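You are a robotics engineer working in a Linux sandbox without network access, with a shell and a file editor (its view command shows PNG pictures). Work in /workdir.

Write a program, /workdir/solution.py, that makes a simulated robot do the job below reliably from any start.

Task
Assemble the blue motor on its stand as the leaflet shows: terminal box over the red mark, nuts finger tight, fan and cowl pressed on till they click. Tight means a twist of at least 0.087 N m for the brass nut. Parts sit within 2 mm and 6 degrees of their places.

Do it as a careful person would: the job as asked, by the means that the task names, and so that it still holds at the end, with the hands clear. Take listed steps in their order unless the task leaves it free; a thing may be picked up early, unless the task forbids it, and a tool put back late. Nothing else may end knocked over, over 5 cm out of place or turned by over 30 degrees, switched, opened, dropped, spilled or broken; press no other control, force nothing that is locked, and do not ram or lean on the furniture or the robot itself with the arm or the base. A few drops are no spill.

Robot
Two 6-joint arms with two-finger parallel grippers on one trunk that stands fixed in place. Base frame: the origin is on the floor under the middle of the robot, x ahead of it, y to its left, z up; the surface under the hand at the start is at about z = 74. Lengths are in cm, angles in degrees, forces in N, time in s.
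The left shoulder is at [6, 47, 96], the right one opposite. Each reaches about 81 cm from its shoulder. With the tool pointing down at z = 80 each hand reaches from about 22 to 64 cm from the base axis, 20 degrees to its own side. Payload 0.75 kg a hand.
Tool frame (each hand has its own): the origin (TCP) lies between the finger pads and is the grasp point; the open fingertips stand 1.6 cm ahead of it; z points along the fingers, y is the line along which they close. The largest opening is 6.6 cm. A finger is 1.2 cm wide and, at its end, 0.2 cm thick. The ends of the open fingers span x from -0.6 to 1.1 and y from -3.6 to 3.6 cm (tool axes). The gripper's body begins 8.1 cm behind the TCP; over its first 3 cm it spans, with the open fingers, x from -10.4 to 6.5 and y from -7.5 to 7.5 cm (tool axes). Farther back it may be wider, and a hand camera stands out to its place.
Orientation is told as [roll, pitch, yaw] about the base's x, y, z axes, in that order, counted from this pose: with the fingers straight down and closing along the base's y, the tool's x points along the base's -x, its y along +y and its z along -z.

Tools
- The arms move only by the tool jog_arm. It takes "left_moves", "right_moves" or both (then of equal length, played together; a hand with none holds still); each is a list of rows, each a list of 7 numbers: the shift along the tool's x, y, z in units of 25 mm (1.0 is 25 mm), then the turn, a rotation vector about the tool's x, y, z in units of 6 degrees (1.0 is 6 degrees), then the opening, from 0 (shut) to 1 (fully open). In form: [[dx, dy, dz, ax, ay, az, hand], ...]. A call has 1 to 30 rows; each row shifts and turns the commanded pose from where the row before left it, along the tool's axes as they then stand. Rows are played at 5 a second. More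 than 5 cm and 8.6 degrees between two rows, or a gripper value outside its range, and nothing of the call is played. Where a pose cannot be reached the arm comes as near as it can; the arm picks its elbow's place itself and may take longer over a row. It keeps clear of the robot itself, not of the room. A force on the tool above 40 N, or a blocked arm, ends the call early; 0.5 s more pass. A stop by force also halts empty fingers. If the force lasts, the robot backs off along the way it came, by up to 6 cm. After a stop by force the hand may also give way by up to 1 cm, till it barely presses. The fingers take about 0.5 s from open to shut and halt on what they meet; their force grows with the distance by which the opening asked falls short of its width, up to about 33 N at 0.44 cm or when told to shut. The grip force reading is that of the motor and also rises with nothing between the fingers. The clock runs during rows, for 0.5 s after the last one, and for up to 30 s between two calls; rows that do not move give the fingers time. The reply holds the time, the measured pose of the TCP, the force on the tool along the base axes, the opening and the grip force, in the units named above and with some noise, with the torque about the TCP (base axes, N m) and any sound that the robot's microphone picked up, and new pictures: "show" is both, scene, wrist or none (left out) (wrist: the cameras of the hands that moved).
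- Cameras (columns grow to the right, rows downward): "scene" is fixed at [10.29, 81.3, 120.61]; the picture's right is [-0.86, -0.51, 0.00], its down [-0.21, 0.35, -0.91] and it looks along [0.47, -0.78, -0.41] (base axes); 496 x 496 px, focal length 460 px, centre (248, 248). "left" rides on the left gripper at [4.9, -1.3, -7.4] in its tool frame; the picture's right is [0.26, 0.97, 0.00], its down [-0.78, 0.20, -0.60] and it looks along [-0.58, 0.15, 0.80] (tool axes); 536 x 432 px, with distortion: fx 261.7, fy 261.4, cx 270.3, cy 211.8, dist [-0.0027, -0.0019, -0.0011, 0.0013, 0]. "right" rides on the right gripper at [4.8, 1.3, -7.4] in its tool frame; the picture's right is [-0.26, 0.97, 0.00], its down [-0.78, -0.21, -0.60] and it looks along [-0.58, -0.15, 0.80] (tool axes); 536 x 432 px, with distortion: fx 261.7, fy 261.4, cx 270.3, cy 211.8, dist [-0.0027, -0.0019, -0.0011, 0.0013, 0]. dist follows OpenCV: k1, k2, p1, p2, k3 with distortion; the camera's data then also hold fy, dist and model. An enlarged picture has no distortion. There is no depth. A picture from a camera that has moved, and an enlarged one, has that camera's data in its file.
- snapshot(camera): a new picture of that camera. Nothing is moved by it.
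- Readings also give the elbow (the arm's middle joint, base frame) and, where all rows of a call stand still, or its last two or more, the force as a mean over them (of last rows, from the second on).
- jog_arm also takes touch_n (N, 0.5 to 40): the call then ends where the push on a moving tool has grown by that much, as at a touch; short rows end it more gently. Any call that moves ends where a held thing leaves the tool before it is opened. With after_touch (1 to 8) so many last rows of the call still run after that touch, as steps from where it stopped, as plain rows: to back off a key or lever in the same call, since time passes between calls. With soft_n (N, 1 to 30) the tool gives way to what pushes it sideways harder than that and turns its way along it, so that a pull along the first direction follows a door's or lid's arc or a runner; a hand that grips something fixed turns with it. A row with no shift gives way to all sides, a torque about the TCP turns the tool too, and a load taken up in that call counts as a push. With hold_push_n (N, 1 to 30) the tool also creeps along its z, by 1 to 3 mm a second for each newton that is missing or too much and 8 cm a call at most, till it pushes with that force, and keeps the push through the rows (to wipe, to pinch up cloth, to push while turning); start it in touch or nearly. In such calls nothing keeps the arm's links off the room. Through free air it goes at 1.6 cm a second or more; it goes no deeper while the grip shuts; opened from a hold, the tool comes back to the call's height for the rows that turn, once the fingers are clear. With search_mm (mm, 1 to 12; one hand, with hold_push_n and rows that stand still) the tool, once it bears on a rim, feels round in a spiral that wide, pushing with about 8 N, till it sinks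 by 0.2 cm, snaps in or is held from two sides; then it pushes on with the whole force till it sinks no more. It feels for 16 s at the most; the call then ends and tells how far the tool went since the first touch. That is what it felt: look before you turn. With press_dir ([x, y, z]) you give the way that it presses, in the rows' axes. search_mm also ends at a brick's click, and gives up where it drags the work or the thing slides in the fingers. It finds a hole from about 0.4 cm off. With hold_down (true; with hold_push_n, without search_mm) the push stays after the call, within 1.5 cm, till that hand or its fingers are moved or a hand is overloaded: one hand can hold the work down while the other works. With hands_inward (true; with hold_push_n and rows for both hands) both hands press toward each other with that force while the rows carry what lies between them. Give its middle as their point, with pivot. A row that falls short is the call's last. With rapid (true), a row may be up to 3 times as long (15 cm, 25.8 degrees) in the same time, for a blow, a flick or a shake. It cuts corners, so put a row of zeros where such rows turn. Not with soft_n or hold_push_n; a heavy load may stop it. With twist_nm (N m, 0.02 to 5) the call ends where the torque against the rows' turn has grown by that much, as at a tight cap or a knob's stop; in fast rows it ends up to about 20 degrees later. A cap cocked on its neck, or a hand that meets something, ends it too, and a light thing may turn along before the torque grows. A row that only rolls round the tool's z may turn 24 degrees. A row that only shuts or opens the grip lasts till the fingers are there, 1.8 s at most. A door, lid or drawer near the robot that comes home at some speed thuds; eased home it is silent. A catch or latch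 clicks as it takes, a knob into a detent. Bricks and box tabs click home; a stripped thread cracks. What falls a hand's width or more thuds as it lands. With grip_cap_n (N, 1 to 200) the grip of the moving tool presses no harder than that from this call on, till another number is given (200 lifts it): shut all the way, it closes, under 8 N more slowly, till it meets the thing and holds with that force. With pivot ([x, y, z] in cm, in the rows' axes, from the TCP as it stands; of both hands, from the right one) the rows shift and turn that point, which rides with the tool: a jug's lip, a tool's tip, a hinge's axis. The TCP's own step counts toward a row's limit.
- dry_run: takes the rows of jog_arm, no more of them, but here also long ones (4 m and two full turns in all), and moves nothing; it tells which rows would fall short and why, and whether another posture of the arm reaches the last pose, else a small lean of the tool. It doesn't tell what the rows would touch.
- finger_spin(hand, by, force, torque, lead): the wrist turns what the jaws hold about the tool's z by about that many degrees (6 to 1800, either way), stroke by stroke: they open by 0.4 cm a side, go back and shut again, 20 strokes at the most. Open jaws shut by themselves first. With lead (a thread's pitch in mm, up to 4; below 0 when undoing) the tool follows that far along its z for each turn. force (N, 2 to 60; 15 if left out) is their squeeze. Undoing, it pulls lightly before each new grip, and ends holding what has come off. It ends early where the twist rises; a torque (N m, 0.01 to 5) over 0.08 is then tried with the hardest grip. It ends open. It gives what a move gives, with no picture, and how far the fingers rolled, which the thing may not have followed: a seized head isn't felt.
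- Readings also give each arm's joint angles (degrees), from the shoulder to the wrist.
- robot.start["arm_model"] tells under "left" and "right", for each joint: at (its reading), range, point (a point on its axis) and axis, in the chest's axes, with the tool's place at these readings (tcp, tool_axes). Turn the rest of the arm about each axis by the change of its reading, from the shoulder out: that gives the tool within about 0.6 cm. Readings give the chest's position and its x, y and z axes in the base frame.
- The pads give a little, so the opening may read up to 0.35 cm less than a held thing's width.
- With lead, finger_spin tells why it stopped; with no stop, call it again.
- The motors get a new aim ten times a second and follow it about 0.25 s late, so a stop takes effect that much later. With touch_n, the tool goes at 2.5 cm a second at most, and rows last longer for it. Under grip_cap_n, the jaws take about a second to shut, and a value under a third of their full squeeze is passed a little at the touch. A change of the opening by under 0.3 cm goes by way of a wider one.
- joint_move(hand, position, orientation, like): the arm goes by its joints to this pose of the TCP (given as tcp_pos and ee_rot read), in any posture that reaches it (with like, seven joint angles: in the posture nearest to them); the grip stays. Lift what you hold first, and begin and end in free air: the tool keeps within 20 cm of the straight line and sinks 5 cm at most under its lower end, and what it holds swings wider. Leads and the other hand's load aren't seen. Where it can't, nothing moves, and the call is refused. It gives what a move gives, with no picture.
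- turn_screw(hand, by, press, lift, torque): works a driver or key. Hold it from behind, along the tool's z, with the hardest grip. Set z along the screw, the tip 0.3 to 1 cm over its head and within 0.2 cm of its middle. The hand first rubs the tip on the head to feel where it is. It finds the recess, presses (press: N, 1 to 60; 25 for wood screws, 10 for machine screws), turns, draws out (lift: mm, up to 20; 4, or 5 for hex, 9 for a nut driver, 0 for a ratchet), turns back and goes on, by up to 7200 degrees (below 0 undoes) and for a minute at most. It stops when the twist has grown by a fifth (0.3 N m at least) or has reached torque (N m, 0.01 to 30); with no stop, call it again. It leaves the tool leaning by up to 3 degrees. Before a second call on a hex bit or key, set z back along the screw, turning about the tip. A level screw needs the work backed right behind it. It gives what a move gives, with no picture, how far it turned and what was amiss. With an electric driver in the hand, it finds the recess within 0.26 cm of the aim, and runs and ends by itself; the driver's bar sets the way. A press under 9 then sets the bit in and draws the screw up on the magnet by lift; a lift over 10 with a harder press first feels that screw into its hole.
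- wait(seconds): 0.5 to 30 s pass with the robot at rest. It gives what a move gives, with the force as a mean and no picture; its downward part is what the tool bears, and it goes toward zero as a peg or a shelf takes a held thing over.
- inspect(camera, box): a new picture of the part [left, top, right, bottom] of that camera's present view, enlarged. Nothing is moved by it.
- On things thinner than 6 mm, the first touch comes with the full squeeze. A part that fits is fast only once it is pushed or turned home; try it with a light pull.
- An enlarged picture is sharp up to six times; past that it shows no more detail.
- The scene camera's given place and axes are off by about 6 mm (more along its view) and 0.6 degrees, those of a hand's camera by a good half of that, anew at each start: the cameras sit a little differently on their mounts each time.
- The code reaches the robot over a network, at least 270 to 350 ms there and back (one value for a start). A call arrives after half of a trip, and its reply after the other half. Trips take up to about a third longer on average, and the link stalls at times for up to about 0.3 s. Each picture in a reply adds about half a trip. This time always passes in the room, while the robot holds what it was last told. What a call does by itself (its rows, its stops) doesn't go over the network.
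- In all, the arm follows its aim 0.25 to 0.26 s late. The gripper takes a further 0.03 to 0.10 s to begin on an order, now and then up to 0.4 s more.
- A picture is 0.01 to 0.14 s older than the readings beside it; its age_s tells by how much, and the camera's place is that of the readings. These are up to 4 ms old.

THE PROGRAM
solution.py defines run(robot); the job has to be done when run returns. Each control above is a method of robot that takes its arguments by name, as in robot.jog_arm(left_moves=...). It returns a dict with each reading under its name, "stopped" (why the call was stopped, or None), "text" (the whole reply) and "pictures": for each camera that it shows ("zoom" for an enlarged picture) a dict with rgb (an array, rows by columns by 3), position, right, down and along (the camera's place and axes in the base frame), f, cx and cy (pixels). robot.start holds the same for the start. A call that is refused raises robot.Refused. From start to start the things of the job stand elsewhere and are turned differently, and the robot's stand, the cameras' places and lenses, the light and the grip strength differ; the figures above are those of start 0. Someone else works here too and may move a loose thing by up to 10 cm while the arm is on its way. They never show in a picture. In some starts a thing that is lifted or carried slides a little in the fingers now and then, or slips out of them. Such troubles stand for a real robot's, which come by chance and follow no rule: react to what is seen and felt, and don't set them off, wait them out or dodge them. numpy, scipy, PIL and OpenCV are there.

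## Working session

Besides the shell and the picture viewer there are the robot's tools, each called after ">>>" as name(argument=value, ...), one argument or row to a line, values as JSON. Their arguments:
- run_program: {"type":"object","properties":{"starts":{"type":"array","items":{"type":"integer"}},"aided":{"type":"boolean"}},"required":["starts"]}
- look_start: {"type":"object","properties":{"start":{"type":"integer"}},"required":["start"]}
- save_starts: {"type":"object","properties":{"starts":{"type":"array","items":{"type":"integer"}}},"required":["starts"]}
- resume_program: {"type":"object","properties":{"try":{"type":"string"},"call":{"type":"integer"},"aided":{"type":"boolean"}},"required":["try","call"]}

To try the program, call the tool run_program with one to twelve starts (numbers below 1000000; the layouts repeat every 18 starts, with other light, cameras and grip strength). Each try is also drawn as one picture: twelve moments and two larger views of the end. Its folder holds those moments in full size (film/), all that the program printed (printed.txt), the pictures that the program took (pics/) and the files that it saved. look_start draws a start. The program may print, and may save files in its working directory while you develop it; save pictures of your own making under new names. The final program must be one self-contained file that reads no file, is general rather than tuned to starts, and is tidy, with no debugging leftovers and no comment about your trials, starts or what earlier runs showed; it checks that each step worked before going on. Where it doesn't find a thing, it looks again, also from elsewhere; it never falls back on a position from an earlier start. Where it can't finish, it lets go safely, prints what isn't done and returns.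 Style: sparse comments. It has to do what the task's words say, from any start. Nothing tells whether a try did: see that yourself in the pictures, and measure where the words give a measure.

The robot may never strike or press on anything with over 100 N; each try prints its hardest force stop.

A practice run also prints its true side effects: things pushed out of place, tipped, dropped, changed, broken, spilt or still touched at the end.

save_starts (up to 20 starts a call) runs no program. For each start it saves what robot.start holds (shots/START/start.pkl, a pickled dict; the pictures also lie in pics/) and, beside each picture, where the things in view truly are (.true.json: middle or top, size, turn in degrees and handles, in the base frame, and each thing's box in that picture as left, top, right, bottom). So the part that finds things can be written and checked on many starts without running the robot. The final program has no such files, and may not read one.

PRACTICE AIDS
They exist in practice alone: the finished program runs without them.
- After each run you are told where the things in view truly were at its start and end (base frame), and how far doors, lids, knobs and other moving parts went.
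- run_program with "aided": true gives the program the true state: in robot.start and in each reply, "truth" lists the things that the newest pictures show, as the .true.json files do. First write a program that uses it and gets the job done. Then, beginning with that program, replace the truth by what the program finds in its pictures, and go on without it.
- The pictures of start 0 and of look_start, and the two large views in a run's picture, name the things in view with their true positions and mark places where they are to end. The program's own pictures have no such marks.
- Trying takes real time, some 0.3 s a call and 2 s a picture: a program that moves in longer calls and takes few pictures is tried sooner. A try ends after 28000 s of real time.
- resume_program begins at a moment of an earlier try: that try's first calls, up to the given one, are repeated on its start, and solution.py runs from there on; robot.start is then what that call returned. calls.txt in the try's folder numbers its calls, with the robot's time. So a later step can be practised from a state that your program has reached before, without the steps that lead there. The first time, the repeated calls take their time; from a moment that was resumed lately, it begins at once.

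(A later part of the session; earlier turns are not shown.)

```bash
cd /workdir && cat src/a_geom.py src/b_parts.py
```

```text
"""Assembles the induction motor on its stand. Lengths are in cm, angles in degrees."""
import math
from collections import namedtuple

import cv2
import numpy as np
from scipy.linalg import block_diag
from scipy.spatial import ConvexHull
from scipy.spatial.transform import Rotation

BENCH = 74.0
UP = np.array([0.0, 0.0, 1.0])


# ---------------------------------------------------------------- frames

def norm(v):
    return float(np.linalg.norm(v))


def unit(v):
    v = np.asarray(v, float)
    return v / (np.linalg.norm(v, axis=-1, keepdims=True) + 1e-12)


def wrap(angle, period=360.0):
    return (angle + period / 2) % period - period / 2


def heading(v):
    return math.degrees(math.atan2(v[1], v[0]))


def angle_between(a, b):
    return math.degrees(math.acos(np.clip(unit(a) @ unit(b), -1, 1)))


def rot(vector):
    return cv2.Rodrigues(np.radians(np.asarray(vector, float)))[0]


def rotvec(R):
    v = np.array([R[2, 1] - R[1, 2], R[0, 2] - R[2, 0], R[1, 0] - R[0, 1]]) / 2
    cos = (np.trace(R[:3, :3]) - 1) / 2
    if cos < -0.99:
        return np.degrees(Rotation.from_matrix(R[:3, :3]).as_rotvec())
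    return unit(v) * math.degrees(math.atan2(norm(v), cos))


def rot_y(a):
    c, s = math.cos(math.radians(a)), math.sin(math.radians(a))
    return np.array([[c, 0, s], [0, 1, 0], [-s, 0, c]])


def rot_z(a):
    c, s = math.cos(math.radians(a)), math.sin(math.radians(a))
    return np.array([[c, -s, 0], [s, c, 0], [0, 0, 1]])


def swing(a, b):
    """The least rotation that takes direction a to direction b."""
    return rot(unit(np.cross(a, b)) * angle_between(a, b))


def frame(p=(0, 0, 0), R=None):
    T = np.eye(4)
    T[:3, 3] = p
    if R is not None:
        T[:3, :3] = R
    return T


def inv(T):
    return frame(-T[:3, :3].T @ T[:3, 3], T[:3, :3].T)


def carry(T, points):
    return np.asarray(points, float) @ T[:3, :3].T + T[:3, 3]


def shifted(T, d):
    return frame(T[:3, 3] + d, T[:3, :3])


def nudged(T, d):
    """T shifted by d[:3] and turned by d[3:] about its own origin, along the outer axes."""
    return frame(T[:3, 3] + d[:3], rot(d[3:]) @ T[:3, :3])


def gap_to(A, B):
    """The nudge that takes A to B."""
    return np.r_[B[:3, 3] - A[:3, 3], rotvec(B[:3, :3] @ A[:3, :3].T)]


# ---------------------------------------------------------------- shapes

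def ring(radius, z, n):
    a = (np.arange(n) + 0.5) * 2 * np.pi / n
    return np.c_[radius * np.cos(a), radius * np.sin(a), np.full(n, z)]


class Shape:
    """Turned solids and convex prisms along the local z axis, with their edges."""

    def __init__(self, spacing):
        self.spacing = spacing
        self.creases = np.zeros((0, 11))
        self.flanks = np.zeros((0, 7))
        self.skins = np.zeros((0, 6))
        self.hulls = []
        self.labels = []
        self.spots = {}

    def _crease(self, points, tangents, outward, weight, label):
        n = len(points)
        self.labels.append(label)
        rows = np.c_[points, np.broadcast_to(tangents, (n, 3)), np.broadcast_to(outward, (n, 3)),
                     np.full(n, weight), np.full(n, len(self.labels) - 1)]
        self.creases = np.r_[self.creases, rows]

    def turned(self, profile, at=(0, 0), weight=1.0):
        """The profile runs up the outside and down the inside: (radius, z[, edge weight])."""
        pts = np.array([p[:2] for p in profile], float)
        along = unit(np.diff(pts, axis=0))
        normals = np.c_[along[:, 1], -along[:, 0]]
        for i, (r, z) in enumerate(pts):
            w = weight * (profile[i][2] if len(profile[i]) > 2 else 1)
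            if r > 0 and w > 0:
                a = np.linspace(0, 2 * np.pi, max(14, int(2 * np.pi * r / self.spacing)), endpoint=False)
                out = np.c_[np.cos(a), np.sin(a), 0 * a]
                nr, nz = unit(normals[max(i - 1, 0)] + normals[min(i, len(normals) - 1)])
                self._crease(out * r + [*at, z], np.cross(UP, out), out * nr + UP * nz, w, ('ring', r, z))
        for (r0, z0), (r1, z1) in zip(pts, pts[1:]):
            self.skins = np.r_[self.skins, [[*at, r0, z0, r1, z1]]]
            n = int((z1 - z0) / self.spacing)
            if n > 0 and weight > 0:
                self.labels.append(('flank', r0, z0))
                rows = [[*at, r0 + (r1 - r0) * t, z0 + (z1 - z0) * t, (r1 - r0) / (z1 - z0), weight,
                         len(self.labels) - 1] for t in (np.arange(n) + 0.5) / n]
                self.flanks = np.r_[self.flanks, rows]
        return self

    def line(self, a, b, outward=UP, weight=1.0):
        a, b = np.array(a, float), np.array(b, float)
        n = max(2, int(norm(b - a) / self.spacing))
        t = (np.arange(n)[:, None] + 0.8) / (n + 0.6)
        side = unit(np.array(outward) * [1, 1, 0])
        self._crease(a + (b - a) * t, unit(b - a), unit(outward), weight,
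                     ('line', round(a @ side, 3), (a[2] + b[2]) / 2))
        return self

    def prism(self, corners, z0, z1, weights=(1, 1, 1)):
        """Corners run anticlockwise; the weights are those of the bottom, upright and top edges."""
        c = np.c_[np.array(corners, float), np.zeros(len(corners))]
        after = np.roll(c, -1, axis=0)
        out = unit(np.cross(after - c, UP))
        self.hulls.append(np.r_[np.c_[out, (out * c).sum(1)], [[0, 0, 1, z1], [0, 0, -1, -z0]]])
        for i, (a, b) in enumerate(zip(c, after)):
            edges = ((a + UP * z0, b + UP * z0, out[i] - 0.01 * UP), (a + UP * z0, a + UP * z1, out[i] + out[i - 1]),
                     (a + UP * z1, b + UP * z1, out[i] + UP))
            for edge, w in zip(edges, weights):
                if w > 0:
                    self.line(*edge, w)
        return self

    def box(self, x0, x1, y0, y1, z0, z1, weights=(1, 1, 1)):
        return self.prism([(x0, y0), (x1, y0), (x1, y1), (x0, y1)], z0, z1, weights)

    def hull(self, points):
        self.hulls.append(ConvexHull(points).equations * [1, 1, 1, -1])
        return self

    def paint(self, colour, radius, z, at=(0, 0)):
        """A ring of points at which the surface has this colour."""
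        self.spots[colour] = np.r_[self.spots.get(colour, np.zeros((0, 3))), ring(radius, z, 8) + [*at, 0]]
        return self

    def outline(self, eye):
        """Edge samples that the eye sees, as rows: point, tangent, outward direction, weight, edge number."""
        rows = [self.creases]
        f = self.flanks
        towards = eye[:2] - f[:, :2]
        cos = (f[:, 2] + f[:, 4] * (eye[2] - f[:, 3])) / (np.linalg.norm(towards, axis=1) + 1e-9)
        keep = np.abs(cos) < 0.9
        f, towards, cos = f[keep], towards[keep], cos[keep]
        for side in (-1, 1):
            a = np.arctan2(towards[:, 1], towards[:, 0]) + side * np.arccos(cos)
            out = np.c_[np.cos(a), np.sin(a), 0 * a]
            rows.append(np.c_[f[:, [0, 1, 3]] + out * f[:, 2:3], unit(out * f[:, 4:5] + UP), out, f[:, 5:7]])
        rows = np.concatenate(rows)
        return rows[~self.hides(rows[:, :3] + 0.02 * rows[:, 6:9] + 0.003 * UP, eye)]

    def hides(self, points, eye):
        """Which points have this shape between them and the eye."""
        d = eye - points
        d[np.abs(d) < 1e-7] = 1e-7
        x, y, r0, z0, r1, z1 = self.skins.T
        px, py, pz = points[:, 0:1] - x, points[:, 1:2] - y, points[:, 2:3] - z0
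        dx, dy, dz = d[:, 0:1], d[:, 1:2], d[:, 2:3]
        flat = np.abs(z1 - z0) < 1e-6
        t = -pz / dz
        r = np.hypot(px + t * dx, py + t * dy)
        hit = flat & (t > 0) & (t < 1) & ((r - r0) * (r - r1) < 0)
        slope = (r1 - r0) / np.where(flat, 1, z1 - z0)
        radius, rate = r0 + slope * pz, slope * dz
        a = dx * dx + dy * dy - rate * rate + 1e-12
        b = px * dx + py * dy - radius * rate
        square = b * b - a * (px * px + py * py - radius * radius)
        root = np.sqrt(np.maximum(square, 0))
        for t in ((-b - root) / a, (-b + root) / a):
            z = pz + t * dz
            hit |= (square > 0) & (t > 0) & (t < 1) & (z * (z - z1 + z0) < 0)
        hidden = hit.any(1)
        for planes in self.hulls:
            rate = d @ planes[:, :3].T + 1e-12
            t = (planes[:, 3] - points @ planes[:, :3].T) / rate
            hidden |= np.where(rate < 0, t, 0).max(1, initial=0) < np.where(rate > 0, t, 1).min(1, initial=1)
        return hidden


# ---------------------------------------------------------------- the parts

DECK = BENCH + 4.1
TRAY_TOP = BENCH + 1.0
RODS = [(3.677 * x, 3.677 * y) for x, y in ((1, 1), (-1, -1), (1, -1), (-1, 1))]
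CUP = (0, 5.85)


def stand_shape():
    """Origin in the middle of the base plate's top; x points to the red mark."""
    s = Shape(0.3).box(-7, 7, -7, 7, -4.1, -0.7, (0.2, 0.3, 0.5))
    s.box(-5.52, 5.52, -5.52, 5.52, -0.7, -0.22, (0, 0, 0.3))
    s.box(-4.7, 4.7, -4.7, 4.7, -0.3, -0.02, (0, 0, 1)).box(3.9, 4.72, -1.4, 1.4, 0, 0.02, (0, 0, 1))
    s.turned([(3.6, 0), (3.6, 0.22), (3.52, 0.3, 0), (3.35, 0.3), (3.35, 0)], weight=0.5)
    s.turned([(1.71, 0), (1.71, 0.86), (1.42, 0.87, 0), (1.35, 0.81), (1.33, 0, 0), (0.6, 0), (0, 0)])
    for x, y in RODS:
        s.turned([(0.273, 0), (0.273, 7.97, 0), (0.21, 8.05), (0, 8.05)], (x, y))
        s.turned([(0.36, -0.7, 0), (0.36, -0.63), (0, -0.63)], (6.2 * np.sign(x), 6.2 * np.sign(y)))
    return s.paint('red', 0.1, 0.06, (4.3, 0.7)).paint('red', 0.1, 0.06, (4.3, -0.7)).paint('grey', 2.6, 0.05)


def stator_shape():
    """x points to the terminal box, y to the capacitor's cup."""
    s = Shape(0.25).turned([(4.0, 0, 0.3), (4.0, 6.6), (3.64, 6.57), (3.64, 4.6, 0), (3.46, 4.6, 0), (3.46, 5.53, 0.3),
                            (3.16, 5.84, 0.5), (2.52, 5.84, 0.5), (2.22, 5.53, 0.5), (2.2, 4.7, 0), (2.1, 4.7, 0),
                            (2.1, 1.0, 0)])
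    for at in RODS:
        for z in (0, 5.7):
            s.turned([(0.74, z, 0.5), (0.74, z + 0.89), (0.43, z + 0.9, 0.5), (0.365, z + 0.83), (0.36, z, 0)], at, 1.5)
    s.turned([(1.5, 1.2, 0), (1.5, 3.48), (1.31, 3.46), (1.31, 1.4, 0), (0, 1.4)], CUP)
    s.box(3.8, 6.1, -1.96, 1.96, 1.7, 5.35, (0, 0.2, 0.2))
    return s.paint('blue', 3.82, 6.65).paint('blue', 4.05, 6.1).paint('brown', 2.8, 5.9).paint('dark', 0.8, 3.5, CUP)


def shield_shape():
    s = Shape(0.25).turned([(3.6, 0, 0), (3.6, 0.22, 0), (4.2, 0.22, 0.5), (4.2, 0.78), (3.88, 0.8, 0.3),
                            (3.88, 1.08, 0.3), (3.61, 1.15, 0.3), (3.61, 0.8, 0.3), (1.8, 0.8), (1.79, 2.06),
                            (0.58, 2.04, 2), (0.57, 1.0, 0)])
    for at in RODS:
        s.turned([(0.72, 0.22, 0.5), (0.72, 0.78), (0.44, 0.8, 0.5), (0.36, 0.71), (0.36, 0.22, 0)], at, 1.5)
    return s.paint('grey', 2.9, 0.85).paint('grey', 1.3, 2.1)


def cowl_shape():
    slots = [(r, 3.1, 0.4) for r in (3.43, 3.1, 2.79, 2.46, 2.14, 1.82)]
    s = Shape(0.25).turned([(4.2, 0.05), (4.2, 3.1), *slots, (1.49, 3.1), (1.49, 4.1), (0, 4.1)])
    return s.paint('blue', 3.8, 3.15).paint('blue', 0.9, 4.15)


def fan_shape():
    s = Shape(0.15).turned([(3.4, 0, 0.5), (3.4, 0.15), (0.9, 0.15, 0), (0.9, 2.07, 1.5), (0.48, 2.1), (0.41, 2.02),
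                            (0.41, 0, 0)])
    return s.paint('grey', 2.6, 0.2).paint('grey', 0.7, 2.15)


def rotor_shape():
    s = Shape(0.15).turned([(0, 0), (0.5, 0), (0.5, 4.65), (1.65, 4.65), (2.0, 5.1), (2.0, 7.96), (1.7, 8.37, 0.5),
                            (0.7, 8.38), (0.7, 9.68), (0.5, 9.7, 0.5), (0.5, 11.68), (0.4, 11.72, 0.5), (0.4, 13.46),
                            (0, 13.5)])
    return s.paint('dark', 2.05, 7.2).paint('dark', 2.05, 6.0).paint('grey', 1.3, 8.45)


def capacitor_shape():
    s = Shape(0.15).turned([(0, 0), (1.25, 0), (1.25, 3.58), (1.25, 4.39), (1.25, 5.05), (1.05, 5.21), (0, 5.21)])
    return s.paint('dark', 0.6, 5.26).paint('dark', 1.3, 4.0).paint('pale', 1.3, 2.2)


def bearing_shape():
    s = Shape(0.1).turned([(0.5, 0, 0.5), (1.3, 0, 0.5), (1.3, 0.79), (1.08, 0.81, 1.5), (0.71, 0.81), (0.51, 0.78),
                           (0.5, 0, 0)])
    return s.paint('red', 0.9, 0.85)


def spacer_shape():
    s = Shape(0.1).turned([(0.72, 0, 0), (1.25, 0), (1.25, 0.4), (0.8, 0.4), (0.72, 0, 0)])
    return s.paint('brass', 1.02, 0.44)


def washer_shape():
    s = Shape(0.06).turned([(0.35, 0, 0), (0.7, 0, 0.5), (0.7, 0.2), (0.35, 0.2, 0.7), (0.35, 0, 0)])
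    return s.paint('grey', 0.53, 0.24)


def nut_shape():
    """The flats face x."""
    corners = [rot_z(30 + 60 * i)[:2, 0] * 0.693 for i in range(6)]
    s = Shape(0.07).prism(corners, 0, 1.1, (0.7, 0.7, 1)).turned([(0.4, 1.1, 0), (0.315, 1.1, 1.5), (0, 1.1)])
    return s.paint('brass', 0.47, 1.14)


def block_shape():
    s = Shape(0.3).box(-3.45, 3.45, -3.45, 3.45, 0.2, 5.35, (0.5, 0.3, 0.5)).box(-4.4, 4.4, -4.4, 4.4, 0, 0.2, (0, 0, 1))
    s.turned([(1, 5.35, 0), (0.58, 5.35, 3), (0, 5.35)])
    return s.paint('dark', 0.2, 5.4).paint('brown', 2.0, 5.4)


def fingertip_shape(side):
    """One finger's end in the tool's frame, with the jaws shut."""
    tip = np.array([(-0.17, -0.02, 1.58), (0.83, -0.02, 1.58), (0.83, 0.15, 1.58), (-0.17, 0.15, 1.58)]) * [1, side, 1]
    top = np.array([(-0.97, 0.2, -0.6), (1.25, 0.2, -0.6), (1.25, 1.15, -0.6), (-0.97, 1.15, -0.6)]) * [1, side, 1]
    s = Shape(0.1).hull(np.r_[tip, top])
    for i in range(4):
        s.line(tip[i], top[i], np.sign(tip[i] - tip.mean(0)))
        s.line(tip[i], tip[i - 1], unit(tip[i] + tip[i - 1] - 2 * tip.mean(0)) + UP)
    return s


FINGERTIPS = {side: fingertip_shape(side) for side in (-1, 1)}
# Sections of a finger: z, x from, x to, y from, y to.
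FINGER = np.array([(1.58, -0.17, 0.83, 0, 0.17), (-0.6, -0.97, 1.25, 0.2, 1.15), (-3.2, -1.9, 1.85, 0.4, 2.0),
                   (-4.0, -2.2, 2.6, 0.45, 2.15), (-5.6, -2.4, 2.6, 0.45, 2.15), (-7.3, -1.9, 1.9, 0.45, 2.3)])
FINGER_POINTS = np.array([(x0 + (x1 - x0) * t, y, z) for a, b in zip(FINGER, FINGER[1:])
                          for z, x0, x1, y0, y1 in np.linspace(a, b, int((a[0] - b[0]) / 0.5), endpoint=False)
                          for t in np.linspace(0, 1, int(2.5 + (x1 - x0) / 0.8)) for y in (y0, y1)])
# Boxes round the gripper's body and cameras: least and greatest x, y, z.
BODY = np.array([[(-3.7, -7.6, -12), (3.7, 7.6, -7.3)], [(3.5, -2.3, -11), (6.6, 2.3, -6.2)],
                 [(-11.9, -2.5, -16), (-3, 2.5, -8.6)], [(-4, -4, -24), (4, 4, -12)]])
BODY_CORNERS = np.array([(box[i, 0], box[j, 1], box[k, 2]) for box in BODY for i, j, k in np.ndindex(2, 2, 2)])


class Kind:
    """A sort of part. Its bulk is a list of upright cylinders: x, y, radius, z from, z to."""

    def __init__(self, name, shape, bulk, period=0, levels=(BENCH,), lying=None, weight=0.0):
        self.name, self.shape, self.period, self.levels, self.lying = name, shape, period, levels, lying
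        self.bulk, self.weight = np.array(bulk, float), weight
        self.radius = float(max(np.hypot(x, y) + r for x, y, r, _, _ in bulk))
        self.height = float(self.bulk[:, 4].max())
        self.span = math.hypot(self.radius, self.height / 2)
        self.relay = 2.5 if self.span > 2 and name != 'rotor' else 12
        self.cloud = np.concatenate([ring(r, z, int(5 + 4 * r)) + [x, y, 0] for x, y, r, z0, z1 in bulk
                                     for z in np.linspace(z0, z1, int(2 + (z1 - z0) / 2))])


SMALL_LEVELS = (TRAY_TOP, BENCH)
STAND = Kind('stand', stand_shape(), [(0, 0, 1.72, 0, 0.87), (0, 0, 7.3, -4, 0), *[(x, y, 0.28, 0, 8.05) for x, y in RODS],
                                      *[(1.25 * x, 1.25 * y, 3.2, -4, -0.5) for x, y in RODS]], 360, (DECK,))
STATOR = Kind('stator', stator_shape(), [(0, 0, 4.15, 0, 6.6), (*CUP, 1.5, 1.2, 3.5), (5.1, 1, 1.15, 1.7, 5.35),
                                         (5.1, -1, 1.15, 1.7, 5.35), *[(x, y, 0.75, 0, 6.6) for x, y in RODS]], 360,
              weight=1.0)
SHIELD = Kind('end shield', shield_shape(), [(0, 0, 4.2, 0, 0.8), (0, 0, 1.8, 0, 2.1),
                                             *[(x, y, 0.72, 0.2, 0.8) for x, y in RODS]], 90)
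COWL = Kind('cowl', cowl_shape(), [(0, 0, 4.2, 0, 3.1), (0, 0, 1.5, 3.1, 4.1)])
FAN = Kind('fan', fan_shape(), [(0, 0, 3.4, 0, 1.15), (0, 0, 0.9, 0, 2.1)])
ROTOR = Kind('rotor', rotor_shape(), [(0, 0, 0.5, 0, 13.5), (0, 0, 2.0, 4.7, 8.35)], 0, (BENCH, BENCH + 0.7), 2.0, 0.4)
CAPACITOR = Kind('capacitor', capacitor_shape(), [(0, 0, 1.25, 0, 5.2)], lying=1.25)
BEARING = Kind('bearing', bearing_shape(), [(0, 0, 1.3, 0, 0.8)], levels=SMALL_LEVELS)
SPACER = Kind('spacer ring', spacer_shape(), [(0, 0, 1.25, 0, 0.4)], levels=(TRAY_TOP + 0.7, *SMALL_LEVELS))
WASHER = Kind('washer', washer_shape(), [(0, 0, 0.7, 0, 0.2)], levels=(TRAY_TOP + 0.9, *SMALL_LEVELS))
NUT = Kind('nut', nut_shape(), [(0, 0, 0.69, 0, 1.1)], 60, SMALL_LEVELS, lying=0.6)
BLOCK = Kind('wooden block', block_shape(), [(0, 0, 5.8, 0, 0.2), *[(x / 2, y / 2, 2.3, 0, 5.35) for x, y in RODS]], 90)
NEEDED = {STATOR: 1, COWL: 1, SHIELD: 1, FAN: 1, ROTOR: 1, CAPACITOR: 1, BLOCK: 1, BEARING: 2, SPACER: 1, NUT: 4, WASHER: 4}


def spread(xy, z, tilt, turn):
    return np.diag(np.square([xy, xy, z, tilt, tilt, turn]))


class Thing:
    """A part and its pose, told relative to what carries it: 'bench', 'stand', 'left' or 'right'."""

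    def __init__(self, kind, anchor, local, doubt=None, shape=None):
        self.kind, self.anchor, self.local, self.doubt = kind, anchor, local, doubt
        self.shape = shape or kind.shape
        self.match = self.seen = self.tint = 0.0
```

```bash
cd /workdir && cat src/c_vision.py src/d_arm.py
```

```text
# ---------------------------------------------------------------- pictures

class View:
    """One picture, with the best known pose of its camera."""

    def __init__(self, picture):
        self.f, self.centre = picture['f'], np.array([picture['cx'], picture['cy']])
        self.rgb = np.ascontiguousarray(picture['rgb'])
        if 'dist' in picture:
            ideal = np.array([[self.f, 0, self.centre[0]], [0, self.f, self.centre[1]], [0, 0, 1]])
            lens = ideal.copy()
            lens[1, 1] = picture['fy']
            maps = cv2.initUndistortRectifyMap(lens, np.array(picture['dist'], float), None, ideal,
                                               self.rgb.shape[1::-1], cv2.CV_32FC1)
            self.rgb = cv2.remap(self.rgb, *maps, cv2.INTER_CUBIC, borderMode=cv2.BORDER_REPLICATE)
        u, _, vt = np.linalg.svd(np.array([picture['right'], picture['down'], picture['along']], float).T)
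        self.read = frame(picture['position'], u @ vt)
        self.pose = self.read
        self.size = np.array(self.rgb.shape[1::-1])
        self.free = np.ones(self.rgb.shape[:2], np.uint8)
        self.cache = {}
        tone = cv2.GaussianBlur(np.log(self.rgb.astype(np.float32) + 30), (0, 0), 0.9)
        self.gx = cv2.Sobel(tone, cv2.CV_32F, 1, 0, scale=0.125)
        self.gy = cv2.Sobel(tone, cv2.CV_32F, 0, 1, scale=0.125)
        self.grain = max(0.005, float(np.median(np.sqrt((self.gx[::3, ::3] ** 2 + self.gy[::3, ::3] ** 2).sum(2)))))

    def lens(self):
        return self.f, self.centre, self.size, self.read

    def pixels(self, local):
        return self.centre + self.f * local[..., :2] / np.maximum(local[..., 2:], 0.3)

    def project(self, points):
        return self.pixels(carry(inv(self.pose), points))

    def shows(self, uv, margin=3):
        inside = ((uv > margin) & (uv < self.size - 1 - margin)).all(-1)
        at = np.clip(np.rint(uv).astype(int), 0, self.size - 1)
        return inside & (self.free[at[..., 1], at[..., 0]] > 0)

    def normals(self, local, tangents):
        t = tangents[:, :2] - local[:, :2] / local[:, 2:] * tangents[:, 2:]
        return unit(np.c_[-t[:, 1], t[:, 0]])

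    def edges_across(self, uv, normals, reach):
        """Places and strengths of the edges met along each normal."""
        steps = np.arange(-reach - 1, reach + 2)
        at = (uv[:, None] + normals[:, None] * steps[:, None]).astype(np.float32)
        gx, gy = (cv2.remap(g, at, None, cv2.INTER_LINEAR) for g in (self.gx, self.gy))
        nx, ny = normals[:, 0, None, None], normals[:, 1, None, None]
        across = np.sqrt(((gx * nx + gy * ny) ** 2).sum(2))
        along = np.sqrt(((gy * nx - gx * ny) ** 2).sum(2))[:, 1:-1]
        before, here, after = across[:, :-2], across[:, 1:-1], across[:, 2:]
        peak = (here >= before) & (here > after) & (here > 2 * along) & (here > 1.8 * self.grain)
        peak &= cv2.remap(self.free, at, None, cv2.INTER_NEAREST)[:, 1:-1] > 0
        offset = steps[1:-1] + peak * 0.5 * (before - after) / (before - 2 * here + after - 1e-9)
        return offset, peak * here ** 2 / (here ** 2 + (5 * self.grain) ** 2)

    def field(self, blur):
        """Edge directions as doubled angles, so that they can be blurred and summed."""
        blur = round(1.4 ** round(math.log(max(blur, 0.7), 1.4)), 1)
        if blur not in self.cache:
            xx, yy, xy = (self.gx ** 2).sum(2), (self.gy ** 2).sum(2), (self.gx * self.gy).sum(2)
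            scale = self.free / (xx + yy + (4 * self.grain) ** 2)
            self.cache[blur] = cv2.GaussianBlur(np.dstack([(xx - yy) * scale, 2 * xy * scale]), (0, 0), blur)
        return self.cache[blur]

    def colour(self, name):
        if name not in self.cache:
            r, g, b = cv2.split(np.log(cv2.GaussianBlur(self.rgb, (0, 0), 0.7).astype(np.float32) + 6))
            light = g - np.median(g[self.free > 0])
            tests = {'grey': lambda: np.minimum(np.minimum(0.4 - r + b, 0.25 + r - b), light + 0.9),
                     'pale': lambda: np.minimum(np.minimum(0.52 - r + b, 0.25 + r - b), light + 0.7),
                     'blue': lambda: b - r - 0.25,
                     'red': lambda: np.minimum(r - g - 0.35, r - 2 * g + b - 0.15),
                     'brass': lambda: np.minimum(g - b - 0.55, 3 * g - 2 * r - b - 0.1),
                     'brown': lambda: r - b - 0.3,
                     'dark': lambda: -0.3 - light}
            self.cache[name] = np.clip(0.5 + tests[name]() / 0.16, 0, 1).astype(np.float32)
        return self.cache[name]

    def edges_of(self, shape, M, blockers=()):
        """The outline that the picture should show of a shape at M in the camera's frame."""
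        rows = shape.outline(inv(M)[:3, 3])
        local = carry(M, rows[:, :3])
        keep = self.shows(self.pixels(local))
        lifted = carry(M, rows[:, :3] + 0.03 * rows[:, 6:9] + 0.03 * UP)
        for other, N in blockers:
            keep[keep] = ~other.hides(carry(inv(N), lifted[keep]), inv(N)[:3, 3])
        return rows[keep], rows[keep, 9].sum() / (rows[:, 9].sum() + 1e-9)

    def tint(self, shape, M, shifts=np.zeros((1, 3))):
        """How well the colours agree, for each shift of the shape."""
        worst, counted = np.ones(len(shifts)), np.zeros(len(shifts))
        for name, spots in shape.spots.items():
            spots = spots[~shape.hides(spots, inv(M)[:3, 3])]
            if len(spots):
                uv = self.pixels(carry(M, spots) + shifts[:, None]).astype(np.float32)
                shown = self.shows(uv)
                hits = cv2.remap(self.colour(name), uv, None, cv2.INTER_LINEAR) * shown
                worst = np.minimum(worst, (hits.sum(1) + 0.3) / (shown.sum(1) + 0.5))
                counted += shown.sum(1)
        return worst * (counted >= 4)

    def likeness(self, rows, M, shifts, blur):
        """How well the edges agree, for each shift of the outline."""
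        rows = rows[::len(rows) // 160 + 1]
        local = carry(M, rows[:, :3])
        nx, ny = self.normals(local, rows[:, 3:6] @ M[:3, :3].T).T
        pattern = np.c_[nx * nx - ny * ny, 2 * nx * ny] * rows[:, 9:10] / rows[:, 9].sum()
        uv = self.pixels(local.astype(np.float32) + shifts[:, None].astype(np.float32)).astype(np.float32)
        return cv2.remap(self.field(blur), uv, None, cv2.INTER_LINEAR).reshape(len(shifts), -1) @ pattern.ravel()

    def candidates(self, shape, rests, centre, radius, step, count):
        """The likeliest poses of a shape that lies in one of the given ways near centre."""
        into = inv(self.pose)
        tile = min(2 * radius, 8.0)
        line = np.arange(-tile / 2 + step / 2, tile / 2, step)
        grid = np.array([(x, y, 0) for x in line for y in line])
        shifts = grid @ into[:3, :3].T
        n = math.ceil(2 * radius / tile)
        found = []
        for i, j in np.ndindex(n, n):
            middle = np.r_[centre[:2] + (np.array([i, j]) - (n - 1) / 2) * tile, 0]
            for rest in rests:
                M = into @ shifted(rest, middle)
                if M[2, 3] < 5 or (np.abs(self.pixels(M[:3, 3]) - self.size / 2) >
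                                   self.size / 2 + (tile + 4) * self.f / M[2, 3]).any():
                    continue
                tint = self.tint(shape, M, shifts)
                keep = np.flatnonzero(tint > 0.45)
                if len(keep):
                    blur = max(0.7, 0.5 * step * self.f / M[2, 3])
                    score = self.likeness(shape.outline(inv(M)[:3, 3]), M, shifts[keep], blur) * tint[keep]
                    score *= math.hypot(1, blur / 2)
                    found += [(score[k], shifted(rest, middle + grid[keep[k]])) for k in np.argsort(-score)[:25]]
        best = []
        for _, T in sorted(found, key=lambda f: -f[0]):
            if all(norm(T[:3, 3] - B[:3, 3]) > 3 * step or np.trace(T[:3, :3].T @ B[:3, :3]) < 2 for B in best):
                best.append(T)
                if len(best) == count:
                    break
        return best


# ---------------------------------------------------------------- the arms

POINT_DOWN = np.diag([-1.0, 1.0, -1.0])
ELBOW = np.array([5.955, 0, 30.0])
FOREARM, WRIST, WIDEST = 30.0, 19.975, 6.6
TIP = np.array([0.3, 0, 1.4])
JOINT_LOW = np.array([-120, -80, 10, -110, 12, -166])
JOINT_HIGH = np.array([120, 66.5, 165, 110, 122, 166])


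class Trouble(Exception):
    """A step did not work out."""


def attitude(yaw, lean):
    """Fingers down, their tips swung forward by lean about the line along which they close."""
    return rot_z(yaw) @ rot_y(-lean) @ POINT_DOWN


class Hand:
    """Kinematics, readings and motion of one arm. Poses are true ones unless they are called read or aim."""

    def __init__(self, robot, name, errors):
        self.robot, self.name, self.errors = robot, name, errors
        self.side = 1 if name == 'right' else -1
        self.shoulder = np.array([6, -47 * self.side, 96.0])
        self.take(robot.start)
        self.mount = inv(self.forward(self.q)) @ View(robot.start['pictures'][name]).read
        self.aim, self.drift = self.forward(self.q), math.inf
        self.opening, self.way = 1.0, np.zeros(6)
        self.load = None
        self.heard = ''

    def forward(self, q):
        upper = rot_z(self.side * q[0]) @ rot_y(q[1])
        fore = upper @ rot_y(q[2])
        R = fore @ rot_z(self.side * q[3]) @ rot_y(q[4]) @ rot_z(self.side * q[5])
        return frame(self.shoulder + upper @ ELBOW + fore[:, 2] * FOREARM + R[:, 2] * WRIST, R)

    def stretch(self, T):
        return norm(T[:3, 3] - WRIST * T[:3, 2] - self.shoulder)

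    def inverse(self, T):
        w = T[:3, 3] - WRIST * T[:3, 2] - self.shoulder
        a, crook = norm(ELBOW), angle_between(ELBOW, UP)
        d = min(norm(w), a + FOREARM - 0.01)
        bend = math.degrees(math.acos((d * d - a * a - FOREARM ** 2) / (2 * a * FOREARM))) + crook
        lift = math.degrees(math.acos(w[2] / norm(w)) - math.acos((d * d + a * a - FOREARM ** 2) / (2 * a * d))) - crook
        M = (rot_z(heading(w)) @ rot_y(lift + bend)).T @ T[:3, :3]
        return np.array([self.side * heading(w), lift, bend, self.side * heading(M[:, 2]),
                         math.degrees(math.acos(np.clip(M[2, 2], -1, 1))), self.side * heading([-M[2, 0], M[2, 1]])])

    def reaches(self, T, stretch=59.6):
        if self.stretch(T) > stretch or T[0, 3] < 21:
            return False
        q = self.inverse(T)
        return bool((q > JOINT_LOW).all() and (q < JOINT_HIGH).all())

    def leaned_to_reach(self, T):
        """T, with the tool leaned away from the shoulder as far as reaching it needs."""
        axis = unit(np.cross(T[:3, 3] - self.shoulder, UP))
        for lean in range(0, 70):
            for way in (1, -1):
                leaned = nudged(T, np.r_[0, 0, 0, axis * lean * way])
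                if self.reaches(leaned, 60.0):
                    return leaned
        return None

    def jacobian(self, q):
        T = self.forward(q)
        return np.array([gap_to(T, self.forward(q + d)) for d in np.eye(6) * 0.01]).T * 100

    def joints_at(self, read, q):
        """Sharpens the coarsely told joint angles with the finely told pose."""
        weights = np.array([150, 150, 150, 30, 30, 30])[:, None]
        J = self.jacobian(q) * weights
        return q + np.linalg.solve(J.T @ J + np.eye(6) * 100, J.T @ (gap_to(self.forward(q), read) * weights[:, 0]))

    def take(self, reply):
        key = self.name + '_'
        R = Rotation.from_euler('xyz', reply[key + 'ee_rot'], degrees=True).as_matrix() @ POINT_DOWN
        self.q = self.joints_at(frame(reply[key + 'tcp_pos'], R), np.delete(reply[key + 'joint angles'], 2))
        self.gap = reply[key + 'finger_gap']
        self.force = np.array(reply.get(key + 'mean force', reply[key + 'force']))
        self.torque = np.array(reply[key + 'wrist_torque'])

    def play_of(self, q, errors=None):
        """True less read joint angles: fixed offsets, sag under the arm's weight, and what was last seen on top."""
        e = self.errors if errors is None else errors
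        upper, fore, tool = np.sin(np.radians([q[1] + 11, q[1] + q[2], q[1] + q[2] + q[4]]))
        return e[:6] + e[15:21] + [0, e[12] * (upper + 0.7 * fore - 1.3), e[13] * (fore - 1), 0, e[14] * tool, 0]

    def tool(self, q=None, errors=None):
        q = self.q if q is None else q
        return self.forward(q + self.play_of(q, errors))

    def eye(self, errors=None):
        """The camera in the tool's frame."""
        return nudged(self.mount, (self.errors if errors is None else errors)[6:12])

    def joints_for(self, T):
        q = self.inverse(T)
        return q - self.play_of(q)

    def send(self, aims, openings=None, **options):
        """Plays the aims as rows and tells why the arm stopped early, if it did."""
        rows, ends, at = [], [], self.aim
        for aim, opening in zip(aims, openings or [self.opening] * len(aims)):
            move, start = gap_to(at, aim), at
            n = max(1, math.ceil(norm(move[:3]) / 4.5), math.ceil(norm(move[3:]) / 8.2))
            for i in range(1, n + 1):
                end = nudged(start, move * i / n)
                step = inv(at) @ end
                rows.append([*map(float, step[:3, 3] / 2.5), *map(float, rotvec(step) / 6), float(opening)])
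                ends.append(end)
                at = end
        for first in range(0, len(rows), 30):
            batch = rows[first:first + 30]
            reply = self.robot.jog_arm(**{self.name + '_moves': batch}, **options)
            self.take(reply)
            self.heard += reply['text']
            self.drift += 1
            self.aim, self.opening = ends[first + len(batch) - 1], batch[-1][6]
            why = reply['stopped'] or next((key for key in reply if 'out of reach' in key), None)
            if why:
                self.aim, self.drift = self.forward(self.q), math.inf
                return why
        return None

    def resync(self):
        """Makes the commanded pose a known one again; only for free air."""
        angles = Rotation.from_matrix(self.aim[:3, :3] @ POINT_DOWN).as_euler('xyz', degrees=True)
        try:
            self.take(self.robot.joint_move(hand=self.name, position=self.aim[:3, 3].tolist(),
                                            orientation=angles.tolist(), like=np.insert(self.q, 2, 0).tolist()))
            self.drift = 0
        except self.robot.Refused:
            pass

    def lead(self, q, way):
        """How far the aims have to run ahead of joints that turn this way, against sag and friction."""
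        weight = self.load.kind.weight if self.load else 0
        sag = np.array([0, 0.75 + 0.01 * q[1] + 1.6 * weight, 0.45 + 0.7 * weight, 0, 0.15, 0])
        return way * np.array([0.09, 0.5 + 0.01 * q[1] + 0.25 * weight, 0.45, 0.15, 0.2, 0.2]) - sag

    def follow(self, poses, **options):
        aims, last = [], self.q
        for T in poses:
            q = self.joints_for(T)
            self.way = np.where(np.abs(q - last) > 0.05, np.sign(q - last), self.way)
            aims.append(self.forward(q + self.lead(q, self.way)))
            last = q
        return self.send(aims + aims[-1:], **options)

    def line_to(self, T, step=0.5, **options):
        start = self.tool()
        way = gap_to(start, T)
        n = int(max(norm(way[:3]) / step, norm(way[3:]) / 3)) + 1
        return self.follow([nudged(start, way * i / n) for i in range(1, n + 1)], **options)

    def slide(self, shift, step=0.2, **options):
        """Shifts the aim without turning it: small turns are carried out in lumps, small shifts are not."""
        parts = np.linspace(0, 1, max(2, math.ceil(norm(shift) / step)) + 1)[1:]
        return self.send([shifted(self.aim, shift * np.minimum([2 * u, 2 * u, u], 1)) for u in (*parts, 1)], **options)

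    def lower(self, point, goal, within):
        """Brings a point of the tool down to the goal in ever shorter legs, steering on the readings."""
        free = self.force[2]
        for _ in range(9):
            off = goal - carry(self.tool(), point)
            log('   off', rot_z(-heading(goal - self.shoulder)) @ off, self.force[2])
            if self.force[2] > free + 8 or (off[2] > -0.12 and norm(off[:2]) < within):
                break
            if self.slide(np.r_[0.85 * off[:2], min(0, off[2]) * (0.55 if off[2] < -0.45 else 1)]):
                break
        return goal - carry(self.tool(), point)

    def stir(self, radius, sink=0.0):
        """Circles out to the radius and back, so that a part that rests on a rim slips in."""
        turns = np.linspace(0, 1, 25)[1:]
        return self.send([shifted(self.aim, rot_z(1440 * u)[:, 0] * radius * math.sin(math.pi * u) ** 0.5 - UP * sink * u)
                          for u in (*turns, 1)])

    def set_gap(self, gap, **options):
        self.send([self.aim] * 3, [float(np.clip(gap / WIDEST, 0, 1))] * 3, **options)
```

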